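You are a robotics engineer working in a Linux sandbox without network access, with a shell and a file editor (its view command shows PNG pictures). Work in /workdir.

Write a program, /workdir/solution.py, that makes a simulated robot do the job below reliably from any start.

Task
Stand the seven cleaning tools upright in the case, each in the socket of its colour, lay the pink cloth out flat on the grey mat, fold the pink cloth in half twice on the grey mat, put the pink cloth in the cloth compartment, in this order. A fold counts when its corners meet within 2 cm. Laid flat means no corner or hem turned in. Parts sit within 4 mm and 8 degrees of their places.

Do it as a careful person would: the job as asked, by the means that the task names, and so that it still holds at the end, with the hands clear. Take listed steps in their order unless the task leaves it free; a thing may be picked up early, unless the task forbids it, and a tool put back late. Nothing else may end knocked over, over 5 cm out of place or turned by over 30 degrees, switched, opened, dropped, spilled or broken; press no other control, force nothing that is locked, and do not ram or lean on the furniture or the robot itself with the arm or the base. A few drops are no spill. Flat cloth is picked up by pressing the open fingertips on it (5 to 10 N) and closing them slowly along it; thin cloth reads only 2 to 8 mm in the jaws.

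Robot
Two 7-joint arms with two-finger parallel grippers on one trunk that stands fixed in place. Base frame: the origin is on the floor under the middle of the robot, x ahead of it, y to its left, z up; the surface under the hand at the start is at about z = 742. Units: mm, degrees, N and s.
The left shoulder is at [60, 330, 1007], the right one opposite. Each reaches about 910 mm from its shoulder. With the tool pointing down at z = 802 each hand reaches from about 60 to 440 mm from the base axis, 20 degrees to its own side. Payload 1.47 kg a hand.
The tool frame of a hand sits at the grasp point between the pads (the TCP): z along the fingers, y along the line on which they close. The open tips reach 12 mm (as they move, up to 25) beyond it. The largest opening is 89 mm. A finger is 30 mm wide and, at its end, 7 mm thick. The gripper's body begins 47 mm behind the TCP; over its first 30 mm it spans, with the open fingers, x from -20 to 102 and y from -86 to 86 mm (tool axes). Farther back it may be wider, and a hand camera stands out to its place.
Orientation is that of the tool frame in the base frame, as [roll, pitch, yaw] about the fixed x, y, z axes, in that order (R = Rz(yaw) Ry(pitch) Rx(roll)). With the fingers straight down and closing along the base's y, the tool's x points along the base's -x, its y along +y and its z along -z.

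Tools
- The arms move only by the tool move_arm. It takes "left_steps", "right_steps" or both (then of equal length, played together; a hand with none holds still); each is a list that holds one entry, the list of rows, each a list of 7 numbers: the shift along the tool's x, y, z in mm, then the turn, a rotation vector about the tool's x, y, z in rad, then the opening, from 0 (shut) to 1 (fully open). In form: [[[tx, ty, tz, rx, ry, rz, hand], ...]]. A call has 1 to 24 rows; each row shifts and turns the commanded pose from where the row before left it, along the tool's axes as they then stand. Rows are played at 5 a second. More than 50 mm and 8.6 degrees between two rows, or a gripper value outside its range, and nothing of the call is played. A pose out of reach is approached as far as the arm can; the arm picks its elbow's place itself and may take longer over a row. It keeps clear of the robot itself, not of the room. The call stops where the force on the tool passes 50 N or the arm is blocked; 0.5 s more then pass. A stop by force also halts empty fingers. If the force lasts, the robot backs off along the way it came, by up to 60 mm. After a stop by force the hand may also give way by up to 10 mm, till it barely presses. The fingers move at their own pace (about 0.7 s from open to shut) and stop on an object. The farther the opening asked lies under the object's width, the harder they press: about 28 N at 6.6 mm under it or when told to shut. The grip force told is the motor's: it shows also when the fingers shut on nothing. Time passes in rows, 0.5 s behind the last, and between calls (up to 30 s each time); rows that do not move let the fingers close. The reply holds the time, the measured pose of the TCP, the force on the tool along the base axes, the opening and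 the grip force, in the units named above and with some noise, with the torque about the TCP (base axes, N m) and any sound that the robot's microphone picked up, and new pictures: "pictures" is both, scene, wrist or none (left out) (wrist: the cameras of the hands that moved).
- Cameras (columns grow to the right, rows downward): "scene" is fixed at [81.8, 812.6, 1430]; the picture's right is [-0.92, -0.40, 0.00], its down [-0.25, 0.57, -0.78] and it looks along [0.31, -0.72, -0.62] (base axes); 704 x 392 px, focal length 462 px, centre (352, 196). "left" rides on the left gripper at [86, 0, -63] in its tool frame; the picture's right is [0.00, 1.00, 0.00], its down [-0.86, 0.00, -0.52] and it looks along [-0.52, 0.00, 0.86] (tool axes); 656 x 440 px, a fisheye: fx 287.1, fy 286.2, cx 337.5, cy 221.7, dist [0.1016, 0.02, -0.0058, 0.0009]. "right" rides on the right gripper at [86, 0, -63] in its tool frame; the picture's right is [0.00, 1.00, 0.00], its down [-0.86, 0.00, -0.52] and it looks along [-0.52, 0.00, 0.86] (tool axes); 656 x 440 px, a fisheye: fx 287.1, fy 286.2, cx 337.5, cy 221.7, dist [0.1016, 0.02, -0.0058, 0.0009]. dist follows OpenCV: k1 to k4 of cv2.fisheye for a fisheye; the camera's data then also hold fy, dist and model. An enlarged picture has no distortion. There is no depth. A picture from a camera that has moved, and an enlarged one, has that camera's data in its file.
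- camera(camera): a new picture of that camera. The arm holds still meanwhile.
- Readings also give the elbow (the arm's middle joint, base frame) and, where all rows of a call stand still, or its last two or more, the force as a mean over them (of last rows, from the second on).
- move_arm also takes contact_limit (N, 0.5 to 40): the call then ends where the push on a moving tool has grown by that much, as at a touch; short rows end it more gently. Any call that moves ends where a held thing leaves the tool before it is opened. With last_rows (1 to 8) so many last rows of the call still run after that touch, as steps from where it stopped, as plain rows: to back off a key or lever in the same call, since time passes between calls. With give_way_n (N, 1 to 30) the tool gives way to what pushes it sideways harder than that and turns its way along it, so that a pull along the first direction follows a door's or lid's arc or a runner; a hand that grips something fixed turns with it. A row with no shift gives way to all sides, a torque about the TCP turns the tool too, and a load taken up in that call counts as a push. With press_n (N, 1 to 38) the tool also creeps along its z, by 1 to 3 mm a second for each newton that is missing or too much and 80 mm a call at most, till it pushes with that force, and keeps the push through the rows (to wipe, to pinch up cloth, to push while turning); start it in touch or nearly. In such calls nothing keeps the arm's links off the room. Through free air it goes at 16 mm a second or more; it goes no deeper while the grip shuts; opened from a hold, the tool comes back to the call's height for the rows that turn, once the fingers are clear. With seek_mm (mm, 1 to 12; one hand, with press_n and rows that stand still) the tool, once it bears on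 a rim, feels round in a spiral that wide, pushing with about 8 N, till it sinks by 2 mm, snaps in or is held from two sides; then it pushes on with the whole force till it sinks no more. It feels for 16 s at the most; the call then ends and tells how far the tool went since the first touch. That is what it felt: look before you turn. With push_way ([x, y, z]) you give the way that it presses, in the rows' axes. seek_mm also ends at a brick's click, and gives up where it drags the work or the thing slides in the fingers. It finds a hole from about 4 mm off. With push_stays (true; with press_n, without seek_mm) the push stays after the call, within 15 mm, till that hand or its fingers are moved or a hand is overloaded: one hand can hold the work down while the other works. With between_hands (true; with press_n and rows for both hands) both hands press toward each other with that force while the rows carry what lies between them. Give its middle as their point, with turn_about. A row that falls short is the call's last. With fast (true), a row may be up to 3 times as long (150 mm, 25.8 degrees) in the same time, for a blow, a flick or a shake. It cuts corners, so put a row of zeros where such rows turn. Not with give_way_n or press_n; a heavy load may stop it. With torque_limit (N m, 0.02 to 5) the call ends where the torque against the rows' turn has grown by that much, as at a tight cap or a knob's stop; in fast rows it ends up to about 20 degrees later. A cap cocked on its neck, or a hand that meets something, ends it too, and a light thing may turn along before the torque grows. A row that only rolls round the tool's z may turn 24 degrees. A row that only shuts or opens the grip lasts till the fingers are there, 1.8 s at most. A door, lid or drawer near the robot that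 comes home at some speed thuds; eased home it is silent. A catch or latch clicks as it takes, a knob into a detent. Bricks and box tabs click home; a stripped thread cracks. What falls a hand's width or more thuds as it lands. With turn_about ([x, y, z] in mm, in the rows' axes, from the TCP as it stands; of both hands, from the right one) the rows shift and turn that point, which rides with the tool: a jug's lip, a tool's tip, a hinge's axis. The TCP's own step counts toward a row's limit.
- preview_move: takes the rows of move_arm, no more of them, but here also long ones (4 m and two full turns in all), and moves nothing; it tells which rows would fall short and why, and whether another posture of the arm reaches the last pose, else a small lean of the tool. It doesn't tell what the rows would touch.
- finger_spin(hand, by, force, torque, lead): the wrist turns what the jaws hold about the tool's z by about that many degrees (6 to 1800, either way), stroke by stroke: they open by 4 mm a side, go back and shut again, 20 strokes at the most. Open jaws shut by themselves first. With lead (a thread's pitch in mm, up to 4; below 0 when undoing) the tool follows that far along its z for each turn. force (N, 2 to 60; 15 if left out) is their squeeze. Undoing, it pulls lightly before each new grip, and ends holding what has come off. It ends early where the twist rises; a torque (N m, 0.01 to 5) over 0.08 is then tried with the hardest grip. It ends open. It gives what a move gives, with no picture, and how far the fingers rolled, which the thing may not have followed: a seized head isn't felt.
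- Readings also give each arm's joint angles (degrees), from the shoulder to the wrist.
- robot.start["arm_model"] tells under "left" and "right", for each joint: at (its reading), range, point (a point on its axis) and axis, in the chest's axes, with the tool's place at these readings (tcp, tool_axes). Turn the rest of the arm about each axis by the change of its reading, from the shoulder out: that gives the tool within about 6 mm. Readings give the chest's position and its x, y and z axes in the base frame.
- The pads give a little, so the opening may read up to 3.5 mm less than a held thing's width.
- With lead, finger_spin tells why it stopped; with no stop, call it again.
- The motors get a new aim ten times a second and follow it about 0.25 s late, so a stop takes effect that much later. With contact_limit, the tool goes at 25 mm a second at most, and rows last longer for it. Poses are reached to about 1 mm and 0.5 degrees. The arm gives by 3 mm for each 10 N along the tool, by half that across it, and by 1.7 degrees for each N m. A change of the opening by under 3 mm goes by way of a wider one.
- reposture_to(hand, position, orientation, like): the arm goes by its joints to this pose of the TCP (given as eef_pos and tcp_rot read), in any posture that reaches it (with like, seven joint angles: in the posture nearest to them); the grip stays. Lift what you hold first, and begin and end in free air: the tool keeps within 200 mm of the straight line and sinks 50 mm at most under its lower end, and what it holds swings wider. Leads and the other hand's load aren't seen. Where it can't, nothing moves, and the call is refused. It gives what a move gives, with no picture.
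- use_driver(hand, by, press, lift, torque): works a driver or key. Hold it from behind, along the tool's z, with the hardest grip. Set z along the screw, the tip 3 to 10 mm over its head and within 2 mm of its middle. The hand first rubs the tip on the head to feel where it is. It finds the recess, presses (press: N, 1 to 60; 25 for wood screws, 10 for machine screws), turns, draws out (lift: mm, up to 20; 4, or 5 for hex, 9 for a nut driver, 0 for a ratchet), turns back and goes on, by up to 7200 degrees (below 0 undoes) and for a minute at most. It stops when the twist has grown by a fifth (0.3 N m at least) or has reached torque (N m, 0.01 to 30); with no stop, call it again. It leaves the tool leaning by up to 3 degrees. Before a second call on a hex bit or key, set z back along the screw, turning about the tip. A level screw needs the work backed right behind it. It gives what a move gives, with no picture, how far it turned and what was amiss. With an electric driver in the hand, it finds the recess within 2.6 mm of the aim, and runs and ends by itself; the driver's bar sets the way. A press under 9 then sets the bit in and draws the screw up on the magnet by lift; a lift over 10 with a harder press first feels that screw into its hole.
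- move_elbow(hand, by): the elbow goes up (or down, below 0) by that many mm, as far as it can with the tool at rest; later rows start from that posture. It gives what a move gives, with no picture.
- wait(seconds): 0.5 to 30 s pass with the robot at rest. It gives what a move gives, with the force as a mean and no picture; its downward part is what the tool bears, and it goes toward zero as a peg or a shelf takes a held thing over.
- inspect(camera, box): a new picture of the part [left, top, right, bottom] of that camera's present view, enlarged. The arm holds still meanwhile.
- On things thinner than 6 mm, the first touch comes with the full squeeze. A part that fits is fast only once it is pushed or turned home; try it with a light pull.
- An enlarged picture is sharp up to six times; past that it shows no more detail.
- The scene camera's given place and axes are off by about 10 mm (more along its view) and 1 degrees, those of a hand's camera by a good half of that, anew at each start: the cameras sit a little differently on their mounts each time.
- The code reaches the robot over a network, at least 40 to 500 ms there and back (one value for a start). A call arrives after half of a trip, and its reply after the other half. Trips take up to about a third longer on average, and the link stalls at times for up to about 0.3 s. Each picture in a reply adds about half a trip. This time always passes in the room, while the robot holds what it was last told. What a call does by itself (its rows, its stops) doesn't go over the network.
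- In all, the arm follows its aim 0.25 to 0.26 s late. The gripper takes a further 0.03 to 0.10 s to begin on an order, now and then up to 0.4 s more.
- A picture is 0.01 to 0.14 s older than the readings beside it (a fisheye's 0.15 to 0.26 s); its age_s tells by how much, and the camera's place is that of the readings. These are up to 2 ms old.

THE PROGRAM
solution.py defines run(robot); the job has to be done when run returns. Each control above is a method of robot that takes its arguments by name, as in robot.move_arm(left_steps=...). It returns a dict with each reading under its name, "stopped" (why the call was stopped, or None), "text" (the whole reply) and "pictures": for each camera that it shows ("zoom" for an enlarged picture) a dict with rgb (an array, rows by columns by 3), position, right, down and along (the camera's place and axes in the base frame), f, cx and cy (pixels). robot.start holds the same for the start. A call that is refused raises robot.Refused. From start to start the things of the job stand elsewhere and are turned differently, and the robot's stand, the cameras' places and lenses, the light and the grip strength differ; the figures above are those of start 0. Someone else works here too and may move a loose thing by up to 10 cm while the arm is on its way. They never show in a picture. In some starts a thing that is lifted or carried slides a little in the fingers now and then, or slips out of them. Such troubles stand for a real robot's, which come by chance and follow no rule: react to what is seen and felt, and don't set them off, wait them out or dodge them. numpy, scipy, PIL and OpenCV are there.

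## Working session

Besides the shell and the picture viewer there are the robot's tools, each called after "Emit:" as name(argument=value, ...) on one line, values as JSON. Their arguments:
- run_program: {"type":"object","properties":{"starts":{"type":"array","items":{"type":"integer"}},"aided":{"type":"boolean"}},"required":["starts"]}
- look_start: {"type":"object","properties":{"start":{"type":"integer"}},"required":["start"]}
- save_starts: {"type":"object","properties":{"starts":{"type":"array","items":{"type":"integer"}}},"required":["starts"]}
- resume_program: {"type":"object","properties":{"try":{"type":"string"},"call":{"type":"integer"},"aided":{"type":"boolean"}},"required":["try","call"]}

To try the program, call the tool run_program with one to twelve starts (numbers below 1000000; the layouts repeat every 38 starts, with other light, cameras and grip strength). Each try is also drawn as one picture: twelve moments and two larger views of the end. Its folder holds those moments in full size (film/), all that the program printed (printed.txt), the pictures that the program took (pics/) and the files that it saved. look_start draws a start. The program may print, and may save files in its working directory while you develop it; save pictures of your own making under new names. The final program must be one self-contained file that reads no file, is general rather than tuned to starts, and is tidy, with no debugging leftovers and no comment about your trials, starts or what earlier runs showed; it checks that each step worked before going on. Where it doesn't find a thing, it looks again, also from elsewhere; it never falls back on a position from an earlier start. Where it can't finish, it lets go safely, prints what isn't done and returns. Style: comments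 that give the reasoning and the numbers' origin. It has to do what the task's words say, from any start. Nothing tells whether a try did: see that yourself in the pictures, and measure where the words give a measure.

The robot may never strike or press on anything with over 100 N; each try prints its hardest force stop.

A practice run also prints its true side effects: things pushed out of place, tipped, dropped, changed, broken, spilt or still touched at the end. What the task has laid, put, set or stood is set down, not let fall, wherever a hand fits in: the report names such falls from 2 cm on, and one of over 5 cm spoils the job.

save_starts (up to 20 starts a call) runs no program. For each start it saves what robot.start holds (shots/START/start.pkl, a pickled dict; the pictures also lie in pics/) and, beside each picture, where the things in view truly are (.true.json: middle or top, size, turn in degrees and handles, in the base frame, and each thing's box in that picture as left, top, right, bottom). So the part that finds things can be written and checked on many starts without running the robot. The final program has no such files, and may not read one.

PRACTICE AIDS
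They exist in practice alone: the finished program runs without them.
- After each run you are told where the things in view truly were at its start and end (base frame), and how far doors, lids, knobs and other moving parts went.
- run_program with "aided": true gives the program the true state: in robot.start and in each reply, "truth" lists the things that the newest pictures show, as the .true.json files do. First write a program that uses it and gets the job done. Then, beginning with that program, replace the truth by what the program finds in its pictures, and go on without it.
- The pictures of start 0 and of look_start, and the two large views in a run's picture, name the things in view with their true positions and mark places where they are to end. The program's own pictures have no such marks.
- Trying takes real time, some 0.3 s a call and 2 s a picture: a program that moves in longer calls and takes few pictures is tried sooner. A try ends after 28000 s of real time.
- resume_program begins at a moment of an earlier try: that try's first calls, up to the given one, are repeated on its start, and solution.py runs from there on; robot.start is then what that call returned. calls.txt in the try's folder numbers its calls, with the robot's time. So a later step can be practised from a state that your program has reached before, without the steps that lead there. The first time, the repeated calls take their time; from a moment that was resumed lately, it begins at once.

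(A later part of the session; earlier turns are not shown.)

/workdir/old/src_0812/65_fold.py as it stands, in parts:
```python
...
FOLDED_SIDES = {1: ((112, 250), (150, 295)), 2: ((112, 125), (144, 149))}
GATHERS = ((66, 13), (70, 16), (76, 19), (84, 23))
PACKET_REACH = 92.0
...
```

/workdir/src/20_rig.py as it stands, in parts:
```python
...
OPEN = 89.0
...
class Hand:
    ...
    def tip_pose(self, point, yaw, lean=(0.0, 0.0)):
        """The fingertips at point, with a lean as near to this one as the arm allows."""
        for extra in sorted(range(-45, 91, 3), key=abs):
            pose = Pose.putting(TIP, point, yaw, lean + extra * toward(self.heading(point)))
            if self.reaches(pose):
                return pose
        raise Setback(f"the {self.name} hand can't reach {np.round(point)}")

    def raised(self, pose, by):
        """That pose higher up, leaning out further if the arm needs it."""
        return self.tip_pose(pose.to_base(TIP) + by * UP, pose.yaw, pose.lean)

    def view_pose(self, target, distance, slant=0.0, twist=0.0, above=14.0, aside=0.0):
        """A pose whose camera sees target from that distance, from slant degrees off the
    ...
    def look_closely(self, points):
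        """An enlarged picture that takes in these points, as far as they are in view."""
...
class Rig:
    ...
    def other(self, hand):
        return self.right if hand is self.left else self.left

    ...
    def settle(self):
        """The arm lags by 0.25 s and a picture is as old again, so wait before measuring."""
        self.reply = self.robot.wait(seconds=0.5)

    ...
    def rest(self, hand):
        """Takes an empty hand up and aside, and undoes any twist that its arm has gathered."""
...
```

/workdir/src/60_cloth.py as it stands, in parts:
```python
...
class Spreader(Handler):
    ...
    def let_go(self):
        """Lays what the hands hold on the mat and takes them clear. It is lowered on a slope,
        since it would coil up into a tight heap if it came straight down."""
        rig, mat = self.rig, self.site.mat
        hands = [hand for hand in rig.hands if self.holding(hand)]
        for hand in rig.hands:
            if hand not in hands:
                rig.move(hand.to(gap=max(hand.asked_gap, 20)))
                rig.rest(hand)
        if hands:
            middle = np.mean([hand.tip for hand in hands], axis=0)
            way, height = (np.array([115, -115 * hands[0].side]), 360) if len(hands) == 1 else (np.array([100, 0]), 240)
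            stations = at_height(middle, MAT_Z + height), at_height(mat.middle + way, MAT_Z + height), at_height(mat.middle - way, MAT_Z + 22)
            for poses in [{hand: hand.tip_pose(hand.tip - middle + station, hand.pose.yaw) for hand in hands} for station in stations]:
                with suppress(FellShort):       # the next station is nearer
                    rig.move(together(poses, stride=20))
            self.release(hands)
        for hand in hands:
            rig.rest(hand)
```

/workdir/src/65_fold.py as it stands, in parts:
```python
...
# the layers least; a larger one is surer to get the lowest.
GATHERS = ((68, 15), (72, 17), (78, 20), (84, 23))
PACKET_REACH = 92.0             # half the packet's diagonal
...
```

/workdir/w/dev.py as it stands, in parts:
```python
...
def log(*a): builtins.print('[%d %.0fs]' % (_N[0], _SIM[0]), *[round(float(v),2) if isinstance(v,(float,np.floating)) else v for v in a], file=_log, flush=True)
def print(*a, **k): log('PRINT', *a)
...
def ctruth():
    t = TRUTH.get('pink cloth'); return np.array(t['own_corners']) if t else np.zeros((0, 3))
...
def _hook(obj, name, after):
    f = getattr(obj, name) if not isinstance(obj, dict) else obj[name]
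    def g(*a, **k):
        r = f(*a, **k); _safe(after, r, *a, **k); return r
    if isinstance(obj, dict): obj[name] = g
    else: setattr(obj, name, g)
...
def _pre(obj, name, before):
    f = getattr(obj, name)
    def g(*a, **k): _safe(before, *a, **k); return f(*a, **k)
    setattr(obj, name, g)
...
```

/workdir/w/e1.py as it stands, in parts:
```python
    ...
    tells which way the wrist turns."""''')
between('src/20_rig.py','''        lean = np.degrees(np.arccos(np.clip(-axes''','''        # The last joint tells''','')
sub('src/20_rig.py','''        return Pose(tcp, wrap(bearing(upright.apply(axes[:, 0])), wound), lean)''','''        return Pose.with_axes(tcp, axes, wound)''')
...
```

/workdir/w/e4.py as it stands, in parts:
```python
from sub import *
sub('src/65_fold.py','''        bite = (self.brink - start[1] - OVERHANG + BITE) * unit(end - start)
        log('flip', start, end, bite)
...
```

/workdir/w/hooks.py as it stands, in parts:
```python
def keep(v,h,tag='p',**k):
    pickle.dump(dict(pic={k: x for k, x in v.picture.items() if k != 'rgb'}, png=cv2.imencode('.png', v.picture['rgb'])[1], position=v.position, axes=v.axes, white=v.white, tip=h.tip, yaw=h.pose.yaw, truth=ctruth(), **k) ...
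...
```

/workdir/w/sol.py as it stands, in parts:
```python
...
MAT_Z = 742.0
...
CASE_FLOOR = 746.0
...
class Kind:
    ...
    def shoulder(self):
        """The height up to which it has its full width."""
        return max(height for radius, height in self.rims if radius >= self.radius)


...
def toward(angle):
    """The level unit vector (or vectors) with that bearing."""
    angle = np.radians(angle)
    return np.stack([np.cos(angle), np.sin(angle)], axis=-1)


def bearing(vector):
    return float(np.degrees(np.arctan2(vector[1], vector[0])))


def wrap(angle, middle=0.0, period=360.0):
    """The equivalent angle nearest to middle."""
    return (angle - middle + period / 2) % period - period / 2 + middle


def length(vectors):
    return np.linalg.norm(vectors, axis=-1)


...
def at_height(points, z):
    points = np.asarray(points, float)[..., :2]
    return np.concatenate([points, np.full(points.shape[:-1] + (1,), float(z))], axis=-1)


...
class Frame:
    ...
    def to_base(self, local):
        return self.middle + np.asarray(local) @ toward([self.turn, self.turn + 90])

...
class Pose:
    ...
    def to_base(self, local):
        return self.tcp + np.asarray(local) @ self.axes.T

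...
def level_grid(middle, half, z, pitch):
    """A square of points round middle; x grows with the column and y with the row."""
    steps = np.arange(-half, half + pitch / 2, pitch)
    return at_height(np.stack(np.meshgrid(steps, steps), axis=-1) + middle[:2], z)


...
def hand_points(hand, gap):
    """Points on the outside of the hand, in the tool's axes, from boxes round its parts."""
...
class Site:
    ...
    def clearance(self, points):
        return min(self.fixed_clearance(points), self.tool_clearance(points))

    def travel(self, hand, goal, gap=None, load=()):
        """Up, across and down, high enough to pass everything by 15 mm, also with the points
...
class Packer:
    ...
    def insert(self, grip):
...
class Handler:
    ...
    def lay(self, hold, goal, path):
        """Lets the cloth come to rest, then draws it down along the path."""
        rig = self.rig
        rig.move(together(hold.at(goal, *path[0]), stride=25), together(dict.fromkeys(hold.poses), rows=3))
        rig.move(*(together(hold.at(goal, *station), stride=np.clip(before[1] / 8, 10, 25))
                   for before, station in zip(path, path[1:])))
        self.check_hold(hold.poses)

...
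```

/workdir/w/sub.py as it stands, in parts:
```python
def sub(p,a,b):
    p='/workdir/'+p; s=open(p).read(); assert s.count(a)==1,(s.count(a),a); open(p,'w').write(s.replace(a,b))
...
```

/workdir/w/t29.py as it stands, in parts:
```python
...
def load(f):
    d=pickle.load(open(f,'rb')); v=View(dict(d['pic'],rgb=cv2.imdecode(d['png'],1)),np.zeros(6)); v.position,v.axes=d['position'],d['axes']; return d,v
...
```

```bash
cd /workdir; python3 - <<'E'
import json,glob,numpy as np,pickle
np.set_printoptions(precision=0,suppress=True)
R=[]
for s in range(38):
    L={}
    for f in glob.glob(f'shots/{s}/pics/*.true.json'):
        T=json.load(open(f)); L.update({t['name']:t for t in T.get('things',T)})
    c=np.array(L['cloth compartment']['top'][:2]); m=np.array(L['grey mat']['top'][:2]) if 'grey mat' in L else None; k=np.array(L['black kit case']['centre'][:2])
    d=c-[60,-330]; turn=np.degrees(np.arctan2(*(c-k)[::-1]))
    R.append((round(np.hypot(*d)),s,c,m,round(turn),round(np.degrees(np.arctan2(d[1],d[0]))),round(np.hypot(*(c-[60,330])))))
for r in sorted(R,key=lambda r:r[0]): print(*r)
pickle.dump(R,open('w/lay.pkl','wb'))
E
head -30 w/t27.py
```

```text
711 23 [567. 169.] [ 510. -155.] -90 45 532
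714 12 [594. 144.] [ 510. -155.] -110 42 565
730 9 [595. 167.] [ 510. -155.] -74 43 559
737 13 [466. 285.] [ 410. -155.] 76 57 408
740 0 [595. 181.] [ 410. -155.] 2 44 555
760 7 [615. 189.] [ 560. -155.] -93 43 573
763 37 [620. 188.] [ 560. -105.] -114 43 578
771 18 [544. 270.] [ 410. -155.] 70 51 488
771 34 [619. 201.] [ 510. -155.] 16 44 574
773 28 [569. 252.] [ 510. -155.] -159 49 515
781 33 [672. 156.] [ 510. -155.] 4 38 636
792 20 [602. 247.] [ 510. -155.] -83 47 548
797 36 [639. 217.] [ 610. -105.] -99 43 590
807 16 [699. 163.] [ 660. -255.] 100 38 660
821 10 [665. 225.] [ 560. -105.] -107 43 614
824 8 [662. 232.] [ 560. -105.] -88 43 610
841 35 [612. 304.] [560. -55.] 176 49 553
854 1 [707. 227.] [ 560. -105.] -18 41 655
854 21 [689. 247.] [ 560. -155.] 32 43 634
881 32 [589. 375.] [560. -55.] 94 53 531
883 25 [712. 265.] [ 610. -105.] -172 42 655
892 14 [709. 282.] [560. -55.] -41 43 651
894 17 [713. 281.] None -41 43 655
895 15 [713. 282.] [ 560. -105.] -25 43 655
901 2 [663. 340.] [ 510. -155.] 96 48 603
902 29 [703. 302.] [ 510. -105.] 17 45 644
912 24 [781. 229.] [ 610. -155.] -18 38 728
919 30 [672. 355.] [510. -55.] 16 48 613
922 5 [729. 304.] [ 560. -155.] 80 43 670
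923 6 [693. 342.] [510. -55.] -20 47 633
929 19 [633. 401.] [510. -55.] 118 52 577
931 22 [802. 232.] [ 610. -155.] 13 37 748
936 3 [726. 327.] [ 560. -155.] 13 45 666
958 26 [726. 358.] [560. -55.] 35 46 667
967 4 [757. 340.] [610. -55.] 44 44 697
982 11 [746. 373.] [610.  45.] -95 46 687
997 31 [665. 462.] [ 610. -155.] 91 53 619
1007 27 [726. 425.] [ 610. -105.] 97 49 673
from t8 import *
import sol, os
from multiprocessing import Pool
def go(a):
    s,rot,force=a
    site=dry(s); f=Folder(site); out=[]; rig=site.rig
    sol.log=lambda *a: a[0] in('anchor',) and out.append('%s %s'%(a[1][0],a[2]))
    sol.Outline.still_in=lambda *a: True; sol.Hand.look=sol.Hand.look_closely=lambda *a: None
    G=[]; lay=f.lay; W=[0]
    def lay2(h,g,p):
        G.append(g); out.append('%s t%d @%s sf%s'%({STRIP_PATH:'STRIP',TRIANGLE_PATH:'TRI',SHEET_PATH:'SHEET'}[p],g.turn,np.round(g.middle-site.mat.middle).astype(int),[int(shortfall(h.ideal(g,*x))) for x in (p[0],p[-1])])); lay(h,g,p)
    f.lay=lay2
    fh=f.first_hold
    def fh2(o):
        if force:
            P=f.pinches; f.pinches=lambda opt,*a: P(opt,*a) if list(opt)[0].side==force[0] else []
            E=o.edge; o.edge=lambda al:(E(al)[0],E(al)[1]+5*(min(abs(wrap(al-c.along-force[1]*OFF_CORNER,0,len(o.points)/2)) for c in o.corners)>1))
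        r=fh(o); W[0]=r[1]
        if force: del f.pinches
        return r
    f.first_hold=fh2
    def far(hand,strip):
        o=poly(strip.to_base([(100,-70),(220,-65),(285,0),(220,65),(100,70)]))
        c=max(o.corners,key=lambda c:length(c.at-strip.middle)); return o,[o.edge(c.along+w*OFF_CORNER)[0] for w in (1,-1)]
    def apex(hand,way):
        g=G[-1]; o=poly(g.to_base([(0,-190),(190,0),(0,190)])); c=max(o.corners,key=lambda c:g.to_local(c.at)[0])
        rig.rest(hand); return o,[o.edge(c.along+w*OFF_CORNER)[0] for w in (way,)]
    f.far_edges=far; f.apex_edges=apex
    try: f.open_up(poly(Frame(site.mat.middle,rot).to_base(rectangle(-70,70,70))))
    except Setback as e: out.append('SETBACK %s'%e)
```

```bash
cd /workdir; cat w/exp3.py; cat w/build.sh; cat w/sub.py; sed -n 1,200p w/dev.py 2>/dev/null | cut -c1-200 | head -70; grep -n "class Setback" -A22 src/10_base.py
```

```text
Packer.step=lambda s: (s.site.tools or s.site.find_tools() or s.site.tools.update({k:s.site.socket(k) for k in KINDS if 0})) or True
_run=run
def run(robot):
    try: _run(Spy(robot))
    except TimeoutError: log('TIME')
    except Exception: log(traceback.format_exc())
LIMIT=440
#!/bin/bash
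# build.sh            -> final solution.py (log lines stripped); build.sh dev [files] -> with logging hooks
cd /workdir; cat src/*.py > w/sol.py
if [ -z "$1" ]; then grep -v -E '^\s*(if .*: )?log\(' w/sol.py > solution.py; grep -n -E '\blog\(|terr\(|TRUTH' solution.py; else shift; cat w/sol.py w/dev.py "$@" > solution.py; fi
python3 w/names.py
(cd /tmp; python3 -c "import runpy; runpy.run_path(\"/workdir/solution.py\")")
def sub(p,a,b):
    p='/workdir/'+p; s=open(p).read(); assert s.count(a)==1,(s.count(a),a); open(p,'w').write(s.replace(a,b))
def between(p,a,b,new):
    p='/workdir/'+p; s=open(p).read(); i=s.index(a); j=s.index(b,i) if b else len(s); open(p,'w').write(s[:i]+new+s[j:])
# ---- development hooks (not part of the final program)
import builtins, time as _time, traceback, pickle, json as _json
np.set_printoptions(precision=1, suppress=True, linewidth=250)
_log = open('log.txt', 'w'); TRUTH = {}; _N = [0]; _T0 = _time.time(); _SIM=[0]
def log(*a): builtins.print('[%d %.0fs]' % (_N[0], _SIM[0]), *[round(float(v),2) if isinstance(v,(float,np.floating)) else v for v in a], file=_log, flush=True)
def print(*a, **k): log('PRINT', *a)
class Spy:
    def __init__(s, robot):
        s._r = robot; s.Refused = robot.Refused; s.start = dict(robot.start); s._note(robot.start)
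        if s.start.get('time_s') != 0.0:
            s.start = dict(s.wait(seconds=0.5)); s.start['pictures'] = {c: s.camera(camera=c)['pictures'][c] for c in ('left', 'right', 'scene')}
    def _note(s, r):
        for t in r.get('truth') or []: TRUTH[t['name']] = t
        _SIM[0] = r.get('time_s', _SIM[0])
    def __getattr__(s, name):
        def call(**kw):
            t = _time.time(); r = getattr(s._r, name)(**kw); _N[0] += 1; s._note(r)
            if name in ('move_arm', 'reposture_to', 'move_elbow'):
                hs = [h for h in ('left', 'right') if h + '_steps' in kw or kw.get('hand') == h]
                log('  .', name[-5:], len(kw.get(hs[0] + '_steps', [[]])[0]), {k: v for k, v in kw.items() if 'steps' not in k and name == 'move_arm'} or '', '%.0fr' % (_time.time() - t),
                    *['%s %s F%s%s g%.1f/%.0f J%s' % (h[0].upper(), np.array(r[h + '_eef_pos']), np.array(r[h + '_force']), ' M%s rot%s' % (np.rint(100 * np.array(r[h + '_moment']) @ Rotation.from_eul
            return r
        return call
def ctruth():
    t = TRUTH.get('pink cloth'); return np.array(t['own_corners']) if t else np.zeros((0, 3))
_seen = Outline.seen.__func__
def _draw(o):
    view, middle, half, z, n, C = o._dev; pitch = half / 250
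    im = view.resample(view.rgb, level_grid(middle, half, z, pitch)); im = np.ascontiguousarray((255 * np.clip(im / 255,0,1) ** .75).astype('u1').transpose(1, 0, 2)[::-1, ::-1, ::-1])
    px = lambda p: tuple(np.rint(250 - (np.array(p)[:2] - middle[:2])[::-1] / pitch).astype(int).tolist())
    for p, h in zip(o.points[::8], o.heights[::8]):
        if h > 3: cv2.circle(im, px(p), 2, (255, 100, 0) if h < 11 else (0, 0, 255), -1)
    for i, c in enumerate(C):
        p = px(view.on_level(view.project(c), z)); cv2.circle(im, p, 7, (0, 255, 255), 1); cv2.putText(im, str(i) + ('^%d' % (c[2] - 742) if c[2] > 746 else ''), (p[0] - 20, p[1] - 9), 0, .7, (0, 255,
    for c in o.corners:
        if c.promise > .03: cv2.circle(im, px(c.at), 2, (0, 255, 0), -1); cv2.putText(im, '%d' % (100 * c.promise), px(c.at + 25 * pitch * c.sides.sum(0)), 0, .7, (0, 255, 0), 2)
    del o.__dict__['corners']
    for p in getattr(o, '_marks', []):
        for y in (-27, 27): cv2.line(im, px(p.to_base([-15, y, 24])), px(p.to_base([15, y, 24])), (255, 255, 255), 2)
    cv2.imwrite('%s%04d.png' % ('o' if half > 150 else 'c', n), im)
def _seen2(cls, view, middle, half, z=MAT_Z):
    o = _seen(cls, view, middle, half, z)
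    if half > 400 or o is None: return o
    o._dev = view, middle, half, z, _N[0], ctruth(); _draw(o)
    pickle.dump(dict(pic={k: v for k, v in view.picture.items() if k != 'rgb'}, png=cv2.imencode('.png', view.picture['rgb'])[1], position=view.position, axes=view.axes, middle=middle, half=half, z=z,
    if half > 150: log('outline area', o.share, 'open', TRUTH.get('pink cloth', {}).get('lies_open'), 'top', TRUTH.get('pink cloth', {}).get('top_z'), 'truth', ctruth().astype(int).tolist())
    return o
Outline.seen = classmethod(_seen2)
_fit_mount = fit_mount
def fit_mount(s, c, d):
    r = _fit_mount(s, c, d); log('mount', np.round(r[0], 2).tolist(), r[1].middle, r[1].turn, 'err', np.round(r[2], 2).tolist(), [len(x[1]) for x in s]); return r
def _safe(f, *a, **k):
    try: f(*a, **k)
    except TimeoutError: raise
    except Exception as e: log('HOOKFAIL', repr(e))
def _hook(obj, name, after):
    f = getattr(obj, name) if not isinstance(obj, dict) else obj[name]
    def g(*a, **k):
        r = f(*a, **k); _safe(after, r, *a, **k); return r
    if isinstance(obj, dict): obj[name] = g
    else: setattr(obj, name, g)
def terr(t): return None if t is None else str((t.at(t.kind.height / 2) - TRUTH[t.kind.name]["centre"]) if t.kind.name in TRUTH else t.foot) + ("" if t.upright else "LYING" + str(t.axis))
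_hook(Site, 'spot_tool', lambda r, s, k, v, *a: a or log('  spot', k.name, len(v), terr(r)))
_hook(Site, 'follow_case', lambda r, s, v: log('  case', r, len(ring_middles(v, s.case)), s.case.middle, s.case.turn))
_hook(globals(), 'refit_tool', lambda r, v, t: log('  refit', t.kind.name, r and r.foot - t.foot, terr(r)))
_hook(globals(), 'refit_held', lambda r, v, t, p: log('  held', t.kind.name, r and (r.foot - t.foot) @ p.axes))
_hook(Packer, 'choose_grip', lambda g, s, t: None)

def _pre(obj, name, before):
    f = getattr(obj, name)
73:class Setback(Exception):
74-    """A step did not go as planned; its caller makes things safe, looks and tries again."""
75-
76-
77-class FellShort(Setback):
78-    """An arm could not get to its pose, or was held off by the other one."""
79-
80-
81-class NoRoom(Setback):
82-    """No way to do a step has both room and reach; nothing has moved yet."""
83-
84-
85-class Astray(Setback):
86-    """The cloth has to be brought back to the middle of the mat."""
87-
88-
89-class Slipped(Setback):
90-    """What a hand held has left it."""
91-
92-
93-# ------------------------------------------------------------------------------------------
94-# Geometry
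95-# ------------------------------------------------------------------------------------------
```

```bash
cd /workdir; cp -r src old/src_0900; python3 - <<'E'
import sys; sys.path.insert(0,'w')
from sub import sub, between
sub('src/65_fold.py',"GATHERS = ((68, 15), (72, 17), (78, 20), (84, 23))","GATHERS = ((66, 13), (70, 16), (76, 19), (84, 23))")
sub('src/60_cloth.py',"""            for poses in [{hand: hand.tip_pose(hand.tip - middle + station, hand.pose.yaw) for hand in hands} for station in stations]:
""","""            for poses in [{hand: hand.near_pose(hand.tip - middle + station) for hand in hands} for station in stations]:
""")
sub('src/20_rig.py','''    def raised(self, pose, by):
''','''    def near_pose(self, point):
        """The fingertips as near to that point, and turned as little, as the arm does with ease."""
        heading, distance = self.heading(point), np.clip(length((point - self.shoulder)[:2]), 330, 780)
        return self.tip_pose(at_height(self.shoulder[:2] + distance * toward(heading), point[2]),
                             heading + np.clip(wrap(self.pose.yaw - heading), -140, 140))

    def raised(self, pose, by):
''')
E
cat > w/views.py <<'E'
def tipviews(site,hand,tag,z):
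    rig=site.rig; rig.robot.camera(camera='scene'); C=ctruth(); mid=np.array(TRUTH['pink cloth']['centre'][:2])
    tip=at_height(np.median(C,axis=0),z+6); out=bearing(tip[:2]-mid); rig.rest(rig.other(hand))
    for off,e in ((0,0),(0,42),(65,42),(-65,42)):
        b=np.radians(out+off+180-hand.heading(tip))
        try:
            for dist in (280,340,400):
                pose=hand.view_pose(tip,dist,e*np.cos(b),aside=e*np.sin(b))
                if site.clearance(pose.to_base(hand_points(hand,OPEN)))>30: break
            else: log('NOVIEW',off); continue
            site.travel(hand,pose,OPEN); rig.settle(); v=hand.look_closely(level_grid(tip[:2]-15*toward(out),42,z+6,42))
            d=v.position-tip; log('VIEW',tag,off,round(wrap(bearing(d[:2])-out)),round(np.degrees(np.arctan2(length(d[:2]),d[2]))),round(length(d)))
            keep(v,hand,tag,out=out,z=z,off=(off,e),at=tip)
        except Setback as t: log('NOVIEW',off,t)
    rig.rest(hand)
_pre(Folder,'stow',lambda s,o:len(s.gathers)==4 and tipviews(s.site,s.rig.left,'m',MAT_Z))
_hook(Folder,'tuck_in',lambda r,s:tipviews(s.site,s.rig.left,'n',CASE_FLOOR))
E
w/build.sh dev w/hooks.py w/views.py w/exp3.py
```

```text
(no output)
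```

Emit:
run_program(starts=[273,281,295,296,303,268,270,276,287,290,293,297], aided=true)

```text
start 273: the program ran to its end; ended at 540 s after 297 calls; force stops 0; side effects: none; picture: runs/099_start273/film.png
truly, at the start (base frame, mm): black kit case middle [618.0, 244.0, 755.0], turned -94.0 degrees; blue screen spray middle [405.0, 447.0, 788.0], turned 42.0 degrees; red air duster middle [441.0, 161.0, 792.0], turned -107.0 degrees; purple dropper bottle middle [427.0, 94.0, 779.0], turned -81.0 degrees; yellow keyboard brush middle [385.0, 283.0, 783.0], turned -88.0 degrees; green gel pot middle [462.0, 235.0, 768.0], turned 141.0 degrees; orange swab tube middle [383.0, 205.0, 782.0], turned 174.0 degrees; teal lens pen middle [472.0, 94.0, 778.0], turned 41.0 degrees; pink cloth middle [587.0, -113.0, 760.0], its own corners [[494.0, -69.0, 757.0], [564.0, -99.0, 743.0], [570.0, -166.0, 765.0], [652.0, -12.0, 743.0]], 32% lying open; grey mat top [560.0, -155.0, 742.0], turned -90.0 degrees; cloth compartment top [615.0, 189.0, 746.0], turned -94.0 degrees
truly, at the end (base frame, mm): black kit case middle [618.0, 244.0, 755.0], turned -94.0 degrees; blue screen spray middle [405.0, 447.0, 788.0], turned 42.0 degrees; red air duster middle [441.0, 161.0, 792.0], turned -107.0 degrees; purple dropper bottle middle [459.0, 66.0, 753.0], turned -145.0 degrees; yellow keyboard brush middle [385.0, 283.0, 783.0], turned -88.0 degrees; green gel pot middle [462.0, 235.0, 768.0], turned 141.0 degrees; orange swab tube middle [383.0, 205.0, 782.0], turned 174.0 degrees; teal lens pen middle [472.0, 94.0, 778.0], turned 41.0 degrees; pink cloth middle [610.0, 190.0, 752.0], its own corners [[683.0, 238.0, 757.0], [684.0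, 245.0, 747.0], [689.0, 239.0, 747.0], [683.0, 243.0, 755.0]], 24% lying open; grey mat top [560.0, -155.0, 742.0], turned -90.0 degrees; cloth compartment top [615.0, 189.0, 746.0], turned -94.0 degrees; teal t-shirt middle [388.0, 836.0, 784.0], its own corners (two of the hem, then the upper outer ends) [[295.0, 828.0, 744.0], [399.0, 855.0, 742.0], [308.0, 708.0, 752.0], [320.0, 896.0, 741.0]], the middle of its top edge [499.0, 804.0, 744.0], 12% lying open

start 281: the program ran to its end; ended at 618 s after 297 calls; force stops 0; side effects: none; picture: runs/099_start281/film.png
truly, at the start (base frame, mm): black kit case middle [663.0, 305.0, 755.0], turned -24.0 degrees; blue screen spray middle [463.0, 62.0, 790.0], turned 124.0 degrees; red air duster middle [444.0, 204.0, 792.0], turned 50.0 degrees; purple dropper bottle middle [429.0, 130.0, 779.0], turned 107.0 degrees; yellow keyboard brush middle [419.0, 382.0, 783.0], turned -97.0 degrees; green gel pot middle [515.0, 500.0, 768.0], turned 93.0 degrees; orange swab tube middle [395.0, 328.0, 782.0], turned -145.0 degrees; teal lens pen middle [393.0, 226.0, 778.0], turned -5.0 degrees; pink cloth middle [533.0, -114.0, 762.0], its own corners [[458.0, -63.0, 758.0], [515.0, -107.0, 743.0], [491.0, -162.0, 751.0], [582.0, -20.0, 743.0]], 26% lying open; grey mat top [560.0, -105.0, 742.0], turned -90.0 degrees; cloth compartment top [713.0, 282.0, 746.0], turned -24.0 degrees
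truly, at the end (base frame, mm): black kit case middle [663.0, 305.0, 755.0], turned -24.0 degrees; blue screen spray middle [499.0, 200.0, 756.0], turned -81.0 degrees; red air duster middle [436.0, 217.0, 792.0], turned 55.0 degrees; purple dropper bottle middle [429.0, 130.0, 779.0], turned 107.0 degrees; yellow keyboard brush middle [419.0, 382.0, 783.0], turned -97.0 degrees; green gel pot middle [515.0, 500.0, 768.0], turned 93.0 degrees; orange swab tube middle [395.0, 328.0, 782.0], turned -145.0 degrees; teal lens pen middle [393.0, 226.0, 778.0], turned -5.0 degrees; pink cloth middle [710.0, 278.0, 754.0], its own corners [[735.0, 195.0, 760.0], [737.0, 192.0, 747.0], [735.0, 191.0, 751.0], [736.0, 195.0, 756.0]], 23% lying open; grey mat top [560.0, -105.0, 742.0], turned -90.0 degrees; cloth compartment top [713.0, 282.0, 746.0], turned -24.0 degrees
truly, parts that move: light switch rocker turns from -7 (shut) to 7 (open) degrees: 7 at the start, 7 to 7 on the way, 7 at the end

start 295: the program ran to its end; ended at 510 s after 289 calls; force stops 0; side effects: kit alcohol on the floor; picture: runs/099_start295/film.png
truly, at the start (base frame, mm): black kit case middle [651.0, 286.0, 755.0], turned 17.0 degrees; blue screen spray middle [424.0, 212.0, 788.0], turned 135.0 degrees; red air duster middle [472.0, 461.0, 792.0], turned -5.0 degrees; purple dropper bottle middle [420.0, -26.0, 781.0], turned 9.0 degrees; yellow keyboard brush middle [338.0, 318.0, 783.0], turned -105.0 degrees; green gel pot middle [368.0, 450.0, 768.0], turned 153.0 degrees; orange swab tube middle [345.0, 145.0, 782.0], turned 128.0 degrees; teal lens pen middle [396.0, 118.0, 778.0], turned 3.0 degrees; pink cloth middle [470.0, -129.0, 761.0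], its own corners [[434.0, -43.0, 754.0], [462.0, -121.0, 743.0], [414.0, -152.0, 754.0], [520.0, -65.0, 743.0]], 26% lying open; grey mat top [510.0, -105.0, 742.0], turned -90.0 degrees; cloth compartment top [703.0, 302.0, 746.0], turned 17.0 degrees; light switch rocker middle [836.0, -280.0, 1143.0], turned to 7.0 degrees (shut -7.0, open 7.0)
truly, at the end (base frame, mm): black kit case middle [651.0, 286.0, 755.0], turned 17.0 degrees; blue screen spray middle [424.0, 212.0, 788.0], turned 135.0 degrees; red air duster middle [472.0, 461.0, 792.0], turned -5.0 degrees; yellow keyboard brush middle [338.0, 318.0, 783.0], turned -105.0 degrees; green gel pot middle [368.0, 450.0, 768.0], turned 153.0 degrees; orange swab tube middle [345.0, 145.0, 782.0], turned 128.0 degrees; teal lens pen middle [396.0, 118.0, 778.0], turned 3.0 degrees; pink cloth middle [474.0, -110.0, 747.0], its own corners [[563.0, 41.0, 749.0], [350.0, 10.0, 748.0], [387.0, -265.0, 743.0], [593.0, -233.0, 743.0]], 80% lying open; grey mat top [510.0, -105.0, 742.0], turned -90.0 degrees; cloth compartment top [703.0, 302.0, 746.0], turned 17.0 degrees; light switch rocker middle [836.0, -280.0, 1143.0], turned to 7.0 degrees (shut -7.0, open 7.0)
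truly, parts that move: light switch rocker turns from -7 (shut) to 7 (open) degrees: 7 at the start, 7 to 7 on the way, 7 at the end

start 296: the program ran to its end; ended at 515 s after 241 calls; force stops 0; side effects: none; picture: runs/099_start296/film.png
truly, at the start (base frame, mm): black kit case middle [619.0, 340.0, 755.0], turned 16.0 degrees; blue screen spray middle [373.0, 239.0, 788.0], turned 1.0 degrees; red air duster middle [379.0, 482.0, 792.0], turned -17.0 degrees; purple dropper bottle middle [353.0, 186.0, 779.0], turned 174.0 degrees; yellow keyboard brush middle [393.0, 425.0, 783.0], turned -96.0 degrees; green gel pot middle [586.0, 531.0, 768.0], turned 95.0 degrees; orange swab tube middle [533.0, 154.0, 782.0], turned -41.0 degrees; teal lens pen middle [510.0, 505.0, 778.0], turned 144.0 degrees; pink cloth middle [506.0, -93.0, 761.0], its own corners [[446.0, -37.0, 762.0], [490.0, -85.0, 743.0], [461.0, -141.0, 771.0], [551.0, -12.0, 743.0]], 26% lying open; grey mat top [510.0, -55.0, 742.0], turned -90.0 degrees; cloth compartment top [672.0, 355.0, 746.0], turned 16.0 degrees
truly, at the end (base frame, mm): black kit case middle [619.0, 340.0, 755.0], turned 16.0 degrees; blue screen spray middle [373.0, 239.0, 788.0], turned 1.0 degrees; red air duster middle [379.0, 482.0, 792.0], turned -17.0 degrees; purple dropper bottle middle [353.0, 186.0, 779.0], turned 174.0 degrees; yellow keyboard brush middle [393.0, 425.0, 783.0], turned -96.0 degrees; green gel pot middle [586.0, 531.0, 768.0], turned 95.0 degrees; orange swab tube middle [533.0, 154.0, 782.0], turned -41.0 degrees; teal lens pen middle [510.0, 505.0, 778.0], turned 144.0 degrees; pink cloth middle [503.0, -91.0, 748.0], its own corners [[399.0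, -228.0, 751.0], [604.0, -229.0, 750.0], [611.0, 45.0, 743.0], [393.0, 41.0, 756.0]], 80% lying open; grey mat top [510.0, -55.0, 742.0], turned -90.0 degrees; cloth compartment top [672.0, 355.0, 746.0], turned 16.0 degrees; light switch rocker middle [836.0, -230.0, 1143.0], turned to 7.0 degrees (shut -7.0, open 7.0)
truly, parts that move: light switch rocker turns from -7 (shut) to 7 (open) degrees: 7 at the start, 7 to 7 on the way, 7 at the end

start 303: the program ran to its end; ended at 449 s after 250 calls; force stops 0; side effects: kit cloth is still touched; picture: runs/099_start303/film.png
truly, at the start (base frame, mm): black kit case middle [642.0, 238.0, 755.0], turned -113.0 degrees; blue screen spray middle [640.0, 458.0, 788.0], turned 14.0 degrees; red air duster middle [454.0, 165.0, 792.0], turned 88.0 degrees; purple dropper bottle middle [388.0, -64.0, 781.0], turned -164.0 degrees; yellow keyboard brush middle [437.0, 394.0, 783.0], turned -89.0 degrees; green gel pot middle [547.0, 476.0, 768.0], turned -31.0 degrees; orange swab tube middle [429.0, 225.0, 782.0], turned -12.0 degrees; teal lens pen middle [447.0, 458.0, 778.0], turned 68.0 degrees; pink cloth middle [595.0, -150.0, 761.0], its own corners [[551.0, -68.0, 751.0], [580.0, -139.0, 744.0], [532.0, -177.0, 754.0], [644.0, -87.0, 743.0]], 26% lying open; grey mat top [560.0, -105.0, 742.0], turned -90.0 degrees; cloth compartment top [620.0, 188.0, 746.0], turned -113.0 degrees
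truly, at the end (base frame, mm): black kit case middle [642.0, 238.0, 755.0], turned -113.0 degrees; blue screen spray middle [640.0, 458.0, 788.0], turned 14.0 degrees; red air duster middle [454.0, 165.0, 792.0], turned 88.0 degrees; purple dropper bottle middle [388.0, -64.0, 781.0], turned -164.0 degrees; yellow keyboard brush middle [437.0, 394.0, 783.0], turned -89.0 degrees; green gel pot middle [547.0, 476.0, 768.0], turned -31.0 degrees; orange swab tube middle [429.0, 225.0, 782.0], turned -12.0 degrees; teal lens pen middle [447.0, 458.0, 778.0], turned 68.0 degrees; pink cloth middle [464.0, -178.0, 765.0], its own corners [[399.0, -146.0, 750.0], [497.0, -140.0, 792.0], [529.0, -164.0, 757.0], [495.0, -178.0, 755.0]], 19% lying open; grey mat top [560.0, -105.0, 742.0], turned -90.0 degrees; cloth compartment top [620.0, 188.0, 746.0], turned -113.0 degrees
truly, parts that move: light switch rocker turns from -7 (shut) to 7 (open) degrees: 7 at the start, 7 to 7 on the way, 7 at the end

start 268: the program ran to its end; ended at 546 s after 282 calls; force stops 0; side effects: none; picture: runs/099_start268/film.png
truly, at the start (base frame, mm): black kit case middle [669.0, 285.0, 755.0], turned 95.0 degrees; blue screen spray middle [388.0, 422.0, 788.0], turned 140.0 degrees; red air duster middle [393.0, 69.0, 792.0], turned -86.0 degrees; purple dropper bottle middle [438.0, 153.0, 779.0], turned 37.0 degrees; yellow keyboard brush middle [468.0, 254.0, 783.0], turned -109.0 degrees; green gel pot middle [459.0, 370.0, 768.0], turned 162.0 degrees; orange swab tube middle [512.0, 222.0, 782.0], turned 167.0 degrees; teal lens pen middle [386.0, 183.0, 778.0], turned 171.0 degrees; pink cloth middle [533.0, -195.0, 762.0], its own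 corners [[459.0, -138.0, 757.0], [520.0, -186.0, 743.0], [504.0, -253.0, 762.0], [578.0, -103.0, 743.0]], 29% lying open; grey mat top [510.0, -155.0, 742.0], turned -90.0 degrees; cloth compartment top [663.0, 340.0, 746.0], turned 95.0 degrees; light switch rocker middle [836.0, -330.0, 1143.0], turned to 7.0 degrees (shut -7.0, open 7.0)
truly, at the end (base frame, mm): black kit case middle [669.0, 285.0, 755.0], turned 95.0 degrees; blue screen spray middle [388.0, 422.0, 788.0], turned 140.0 degrees; red air duster middle [474.0, 48.0, 758.0], turned 25.0 degrees; purple dropper bottle middle [438.0, 153.0, 779.0], turned 37.0 degrees; yellow keyboard brush middle [468.0, 254.0, 783.0], turned -109.0 degrees; green gel pot middle [459.0, 370.0, 768.0], turned 162.0 degrees; orange swab tube middle [512.0, 222.0, 782.0], turned 167.0 degrees; teal lens pen middle [386.0, 183.0, 778.0], turned 171.0 degrees; pink cloth middle [658.0, 334.0, 754.0], its own corners [[724.0, 289.0, 761.0], [722.0, 267.0, 747.0], [720.0, 264.0, 749.0], [722.0, 277.0, 758.0]], 24% lying open; grey mat top [510.0, -155.0, 742.0], turned -90.0 degrees; cloth compartment top [663.0, 340.0, 746.0], turned 95.0 degrees; teal t-shirt middle [338.0, 836.0, 784.0], its own corners (two of the hem, then the upper outer ends) [[245.0, 828.0, 744.0], [349.0, 855.0, 742.0], [258.0, 708.0, 752.0], [270.0, 896.0, 741.0]], the middle of its top edge [449.0, 804.0, 744.0], 12% lying open
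truly, parts that move: light switch rocker turns from -7 (shut) to 7 (open) degrees: 7 at the start, 7 to 7 on the way, 7 at the end

start 270: the program ran to its end; ended at 741 s after 350 calls; force stops 0; side effects: none; picture: runs/099_start270/film.png
truly, at the start (base frame, mm): black kit case middle [718.0, 301.0, 755.0], turned 44.0 degrees; blue screen spray middle [492.0, 195.0, 788.0], turned 156.0 degrees; red air duster middle [598.0, 531.0, 792.0], turned 18.0 degrees; purple dropper bottle middle [480.0, 323.0, 779.0], turned -3.0 degrees; yellow keyboard brush middle [434.0, 333.0, 783.0], turned -75.0 degrees; green gel pot middle [496.0, 499.0, 768.0], turned 178.0 degrees; orange swab tube middle [497.0, 370.0, 782.0], turned 173.0 degrees; teal lens pen middle [446.0, 446.0, 778.0], turned 94.0 degrees; pink cloth middle [662.0, -2.0, 762.0], its own corners [[577.0, 43.0, 750.0], [634.0, -9.0, 743.0], [624.0, -56.0, 754.0], [714.0, 89.0, 743.0]], 24% lying open; grey mat top [610.0, -55.0, 742.0], turned -90.0 degrees; cloth compartment top [757.0, 339.0, 746.0], turned 44.0 degrees
truly, at the end (base frame, mm): black kit case middle [718.0, 301.0, 755.0], turned 44.0 degrees; blue screen spray middle [492.0, 195.0, 788.0], turned 156.0 degrees; red air duster middle [598.0, 531.0, 792.0], turned 18.0 degrees; purple dropper bottle middle [480.0, 323.0, 779.0], turned -3.0 degrees; yellow keyboard brush middle [434.0, 333.0, 783.0], turned -75.0 degrees; green gel pot middle [496.0, 499.0, 768.0], turned 178.0 degrees; orange swab tube middle [497.0, 370.0, 782.0], turned 173.0 degrees; teal lens pen middle [446.0, 446.0, 778.0], turned 94.0 degrees; pink cloth middle [756.0, 340.0, 752.0], its own corners [[753.0,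 249.0, 751.0], [761.0, 252.0, 748.0], [759.0, 252.0, 754.0], [744.0, 253.0, 748.0]], 24% lying open; grey mat top [610.0, -55.0, 742.0], turned -90.0 degrees; cloth compartment top [757.0, 339.0, 746.0], turned 44.0 degrees

start 276: the program ran to its end; ended at 574 s after 348 calls; force stops 0; side effects: none; picture: runs/099_start276/film.png
truly, at the start (base frame, mm): black kit case middle [681.0, 278.0, 755.0], turned -108.0 degrees; blue screen spray middle [447.0, 105.0, 788.0], turned -157.0 degrees; red air duster middle [493.0, 511.0, 792.0], turned 150.0 degrees; purple dropper bottle middle [489.0, 290.0, 779.0], turned 87.0 degrees; yellow keyboard brush middle [419.0, 296.0, 783.0], turned -93.0 degrees; green gel pot middle [486.0, 405.0, 768.0], turned 77.0 degrees; orange swab tube middle [421.0, 466.0, 782.0], turned 34.0 degrees; teal lens pen middle [475.0, 162.0, 778.0], turned -31.0 degrees; pink cloth middle [575.0, -145.0, 762.0], its own corners [[519.0, -72.0, 754.0], [561.0, -137.0, 745.0], [524.0, -190.0, 747.0], [643.0, -75.0, 743.0]], 27% lying open; grey mat top [560.0, -105.0, 742.0], turned -90.0 degrees; cloth compartment top [665.0, 225.0, 746.0], turned -108.0 degrees
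truly, at the end (base frame, mm): black kit case middle [681.0, 278.0, 755.0], turned -108.0 degrees; blue screen spray middle [449.0, 145.0, 756.0], turned 177.0 degrees; red air duster middle [493.0, 511.0, 792.0], turned 150.0 degrees; purple dropper bottle middle [489.0, 290.0, 779.0], turned 87.0 degrees; yellow keyboard brush middle [419.0, 296.0, 783.0], turned -93.0 degrees; green gel pot middle [486.0, 405.0, 768.0], turned 77.0 degrees; orange swab tube middle [421.0, 466.0, 782.0], turned 34.0 degrees; teal lens pen middle [476.0, 162.0, 778.0], turned -32.0 degrees; pink cloth middle [655.0, 228.0, 753.0], its own corners [[705.0, 156.0, 752.0], [704.0, 147.0, 747.0], [698.0, 145.0, 752.0], [700.0, 150.0, 754.0]], 26% lying open; grey mat top [560.0, -105.0, 742.0], turned -90.0 degrees; cloth compartment top [665.0, 225.0, 746.0], turned -108.0 degrees

start 287: the program ran to its end; ended at 442 s after 217 calls; force stops 0; side effects: none; picture: runs/099_start287/film.png
truly, at the start (base frame, mm): black kit case middle [642.0, 218.0, 755.0], turned 31.0 degrees; blue screen spray middle [453.0, 451.0, 788.0], turned 13.0 degrees; red air duster middle [395.0, 369.0, 792.0], turned -105.0 degrees; purple dropper bottle middle [496.0, -17.0, 781.0], turned 85.0 degrees; yellow keyboard brush middle [380.0, 178.0, 783.0], turned -103.0 degrees; green gel pot middle [381.0, 435.0, 768.0], turned -140.0 degrees; orange swab tube middle [588.0, 454.0, 782.0], turned -11.0 degrees; teal lens pen middle [635.0, 442.0, 778.0], turned -100.0 degrees; pink cloth middle [515.0, -141.0, 762.0], its own corners [[431.0, -120.0, 757.0], [482.0, -159.0, 743.0], [501.0, -197.0, 746.0], [540.0, -44.0, 743.0]], 25% lying open; grey mat top [560.0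, -155.0, 742.0], turned -90.0 degrees; cloth compartment top [689.0, 247.0, 746.0], turned 31.0 degrees
truly, at the end (base frame, mm): black kit case middle [642.0, 218.0, 755.0], turned 31.0 degrees; blue screen spray middle [453.0, 451.0, 788.0], turned 13.0 degrees; red air duster middle [395.0, 369.0, 792.0], turned -105.0 degrees; purple dropper bottle middle [541.0, -24.0, 755.0], turned 58.0 degrees; yellow keyboard brush middle [380.0, 178.0, 783.0], turned -103.0 degrees; green gel pot middle [381.0, 435.0, 768.0], turned -140.0 degrees; orange swab tube middle [588.0, 454.0, 782.0], turned -11.0 degrees; teal lens pen middle [635.0, 442.0, 778.0], turned -100.0 degrees; pink cloth middle [576.0, -187.0, 744.0], its own corners [[693.0, -343.0, 742.0], [722.0, -73.0, 751.0], [454.0, -37.0, 745.0], [431.0, -307.0, 755.0]], 97% lying open; grey mat top [560.0, -155.0, 742.0], turned -90.0 degrees; cloth compartment top [689.0, 247.0, 746.0], turned 31.0 degrees; light switch rocker middle [886.0, -330.0, 1143.0], turned to 7.0 degrees (shut -7.0, open 7.0)
truly, parts that move: light switch rocker turns from -7 (shut) to 7 (open) degrees: 7 at the start, 7 to 7 on the way, 7 at the end

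start 290: the program ran to its end; ended at 538 s after 260 calls; force stops 0; side effects: none; picture: runs/099_start290/film.png
truly, at the start (base frame, mm): black kit case middle [729.0, 245.0, 755.0], turned -18.0 degrees; blue screen spray middle [514.0, 87.0, 788.0], turned 170.0 degrees; red air duster middle [454.0, 445.0, 792.0], turned -135.0 degrees; purple dropper bottle middle [462.0, 76.0, 779.0], turned 58.0 degrees; yellow keyboard brush middle [505.0, 335.0, 783.0], turned -68.0 degrees; green gel pot middle [517.0, 400.0, 768.0], turned 171.0 degrees; orange swab tube middle [626.0, 80.0, 782.0], turned -95.0 degrees; teal lens pen middle [489.0, 277.0, 778.0], turned -99.0 degrees; pink cloth middle [620.0, -102.0, 761.0], its own corners [[538.0, -55.0, 760.0], [597.0, -94.0, 743.0], [589.0, -167.0, 757.0], [664.0, -21.0, 743.0]], 26% lying open; grey mat top [610.0, -155.0, 742.0], turned -90.0 degrees; cloth compartment top [781.0, 228.0, 746.0], turned -18.0 degrees
truly, at the end (base frame, mm): black kit case middle [729.0, 245.0, 755.0], turned -18.0 degrees; blue screen spray middle [514.0, 87.0, 788.0], turned 170.0 degrees; red air duster middle [454.0, 445.0, 792.0], turned -135.0 degrees; purple dropper bottle middle [462.0, 76.0, 779.0], turned 58.0 degrees; yellow keyboard brush middle [505.0, 335.0, 783.0], turned -68.0 degrees; green gel pot middle [517.0, 400.0, 768.0], turned 171.0 degrees; orange swab tube middle [626.0, 80.0, 782.0], turned -95.0 degrees; teal lens pen middle [489.0, 277.0, 778.0], turned -99.0 degrees; pink cloth middle [682.0, -176.0, 745.0], its own corners [[767.0, -309.0, 743.0], [745.0, -34.0, 743.0], [539.0, -51.0, 743.0], [579.0, -308.0, 757.0]], 82% lying open; grey mat top [610.0,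 -155.0, 742.0], turned -90.0 degrees; cloth compartment top [781.0, 228.0, 746.0], turned -18.0 degrees; light switch rocker middle [936.0, -330.0, 1143.0], turned to 7.0 degrees (shut -7.0, open 7.0)
truly, parts that move: light switch rocker turns from -7 (shut) to 7 (open) degrees: 7 at the start, 7 to 7 on the way, 7 at the end

start 293: the program ran to its end; ended at 499 s after 272 calls; force stops 0; side effects: none; picture: runs/099_start293/film.png
truly, at the start (base frame, mm): black kit case middle [733.0, 371.0, 755.0], turned 97.0 degrees; blue screen spray middle [535.0, 479.0, 788.0], turned 108.0 degrees; red air duster middle [572.0, 226.0, 792.0], turned -95.0 degrees; purple dropper bottle middle [571.0, 315.0, 779.0], turned -171.0 degrees; yellow keyboard brush middle [520.0, 380.0, 783.0], turned -73.0 degrees; green gel pot middle [505.0, 314.0, 768.0], turned 175.0 degrees; orange swab tube middle [476.0, 245.0, 782.0], turned 89.0 degrees; teal lens pen middle [514.0, 164.0, 778.0], turned -9.0 degrees; pink cloth middle [589.0, -170.0, 765.0], its own corners [[535.0, -95.0, 760.0], [574.0, -154.0, 743.0], [561.0, -210.0, 744.0], [644.0, -94.0, 743.0]], 26% lying open; grey mat top [610.0, -105.0, 742.0], turned -90.0 degrees; cloth compartment top [726.0, 426.0, 746.0], turned 97.0 degrees
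truly, at the end (base frame, mm): black kit case middle [733.0, 371.0, 755.0], turned 97.0 degrees; blue screen spray middle [535.0, 479.0, 788.0], turned 108.0 degrees; red air duster middle [572.0, 226.0, 792.0], turned -95.0 degrees; purple dropper bottle middle [571.0, 315.0, 779.0], turned -171.0 degrees; yellow keyboard brush middle [520.0, 380.0, 783.0], turned -73.0 degrees; green gel pot middle [505.0, 314.0, 768.0], turned 175.0 degrees; orange swab tube middle [476.0, 245.0, 782.0], turned 89.0 degrees; teal lens pen middle [514.0, 164.0, 778.0], turned -9.0 degrees; pink cloth middle [676.0, -87.0, 748.0], its own corners [[543.0, 46.0, 743.0], [760.0, 40.0, 743.0], [788.0, -223.0, 745.0], [572.0, -191.0, 765.0]], 81% lying open; grey mat top [610.0, -105.0, 742.0], turned -90.0 degrees; cloth compartment top [726.0, 426.0, 746.0], turned 97.0 degrees; light switch rocker middle [936.0, -280.0, 1143.0], turned to 7.0 degrees (shut -7.0, open 7.0)
truly, parts that move: light switch rocker turns from -7 (shut) to 7 (open) degrees: 7 at the start, 7 to 7 on the way, 7 at the end

start 297: the program ran to its end; ended at 518 s after 264 calls; force stops 3, the hardest at 52 N; side effects: none; picture: runs/099_start297/film.png
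truly, at the start (base frame, mm): black kit case middle [666.0, 407.0, 755.0], turned 91.0 degrees; blue screen spray middle [481.0, 113.0, 788.0], turned 160.0 degrees; red air duster middle [623.0, 116.0, 792.0], turned 34.0 degrees; purple dropper bottle middle [457.0, 191.0, 779.0], turned 56.0 degrees; yellow keyboard brush middle [541.0, 300.0, 783.0], turned -102.0 degrees; green gel pot middle [444.0, 426.0, 768.0], turned -32.0 degrees; orange swab tube middle [593.0, 55.0, 782.0], turned 61.0 degrees; teal lens pen middle [551.0, 197.0, 778.0], turned -162.0 degrees; pink cloth middle [607.0, -154.0, 761.0], its own corners [[545.0, -87.0, 754.0], [594.0, -149.0, 745.0], [569.0, -200.0, 751.0], [653.0, -80.0, 743.0]], 26% lying open; cloth compartment top [665.0, 462.0, 746.0], turned 91.0 degrees
truly, at the end (base frame, mm): black kit case middle [666.0, 407.0, 755.0], turned 91.0 degrees; blue screen spray middle [481.0, 113.0, 788.0], turned 160.0 degrees; red air duster middle [623.0, 116.0, 792.0], turned 34.0 degrees; purple dropper bottle middle [457.0, 191.0, 779.0], turned 56.0 degrees; yellow keyboard brush middle [541.0, 300.0, 783.0], turned -102.0 degrees; green gel pot middle [444.0, 426.0, 768.0], turned -32.0 degrees; orange swab tube middle [593.0, 55.0, 782.0], turned 61.0 degrees; teal lens pen middle [551.0, 197.0, 778.0], turned -162.0 degrees; pink cloth middle [542.0, -182.0, 747.0], its own corners [[653.0, -39.0, 748.0], [422.0, -87.0, 744.0], [420.0, -281.0, 743.0], [662.0, -222.0, 744.0]], 70% lying open; grey mat top [610.0, -155.0, 742.0], turned -90.0 degrees; cloth compartment top [665.0, 462.0, 746.0], turned 91.0 degrees; light switch rocker middle [936.0, -330.0, 1143.0], turned to 7.0 degrees (shut -7.0, open 7.0);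 teal t-shirt middle [438.0, 836.0, 784.0], its own corners (two of the hem, then the upper outer ends) [[345.0, 828.0, 744.0], [449.0, 855.0, 742.0], [358.0, 708.0, 752.0], [370.0, 896.0, 741.0]], the middle of its top edge [549.0, 804.0, 744.0], 12% lying open
truly, parts that move: light switch rocker turns from -7 (shut) to 7 (open) degrees: 7 at the start, 7 to 7 on the way, 7 at the end
```

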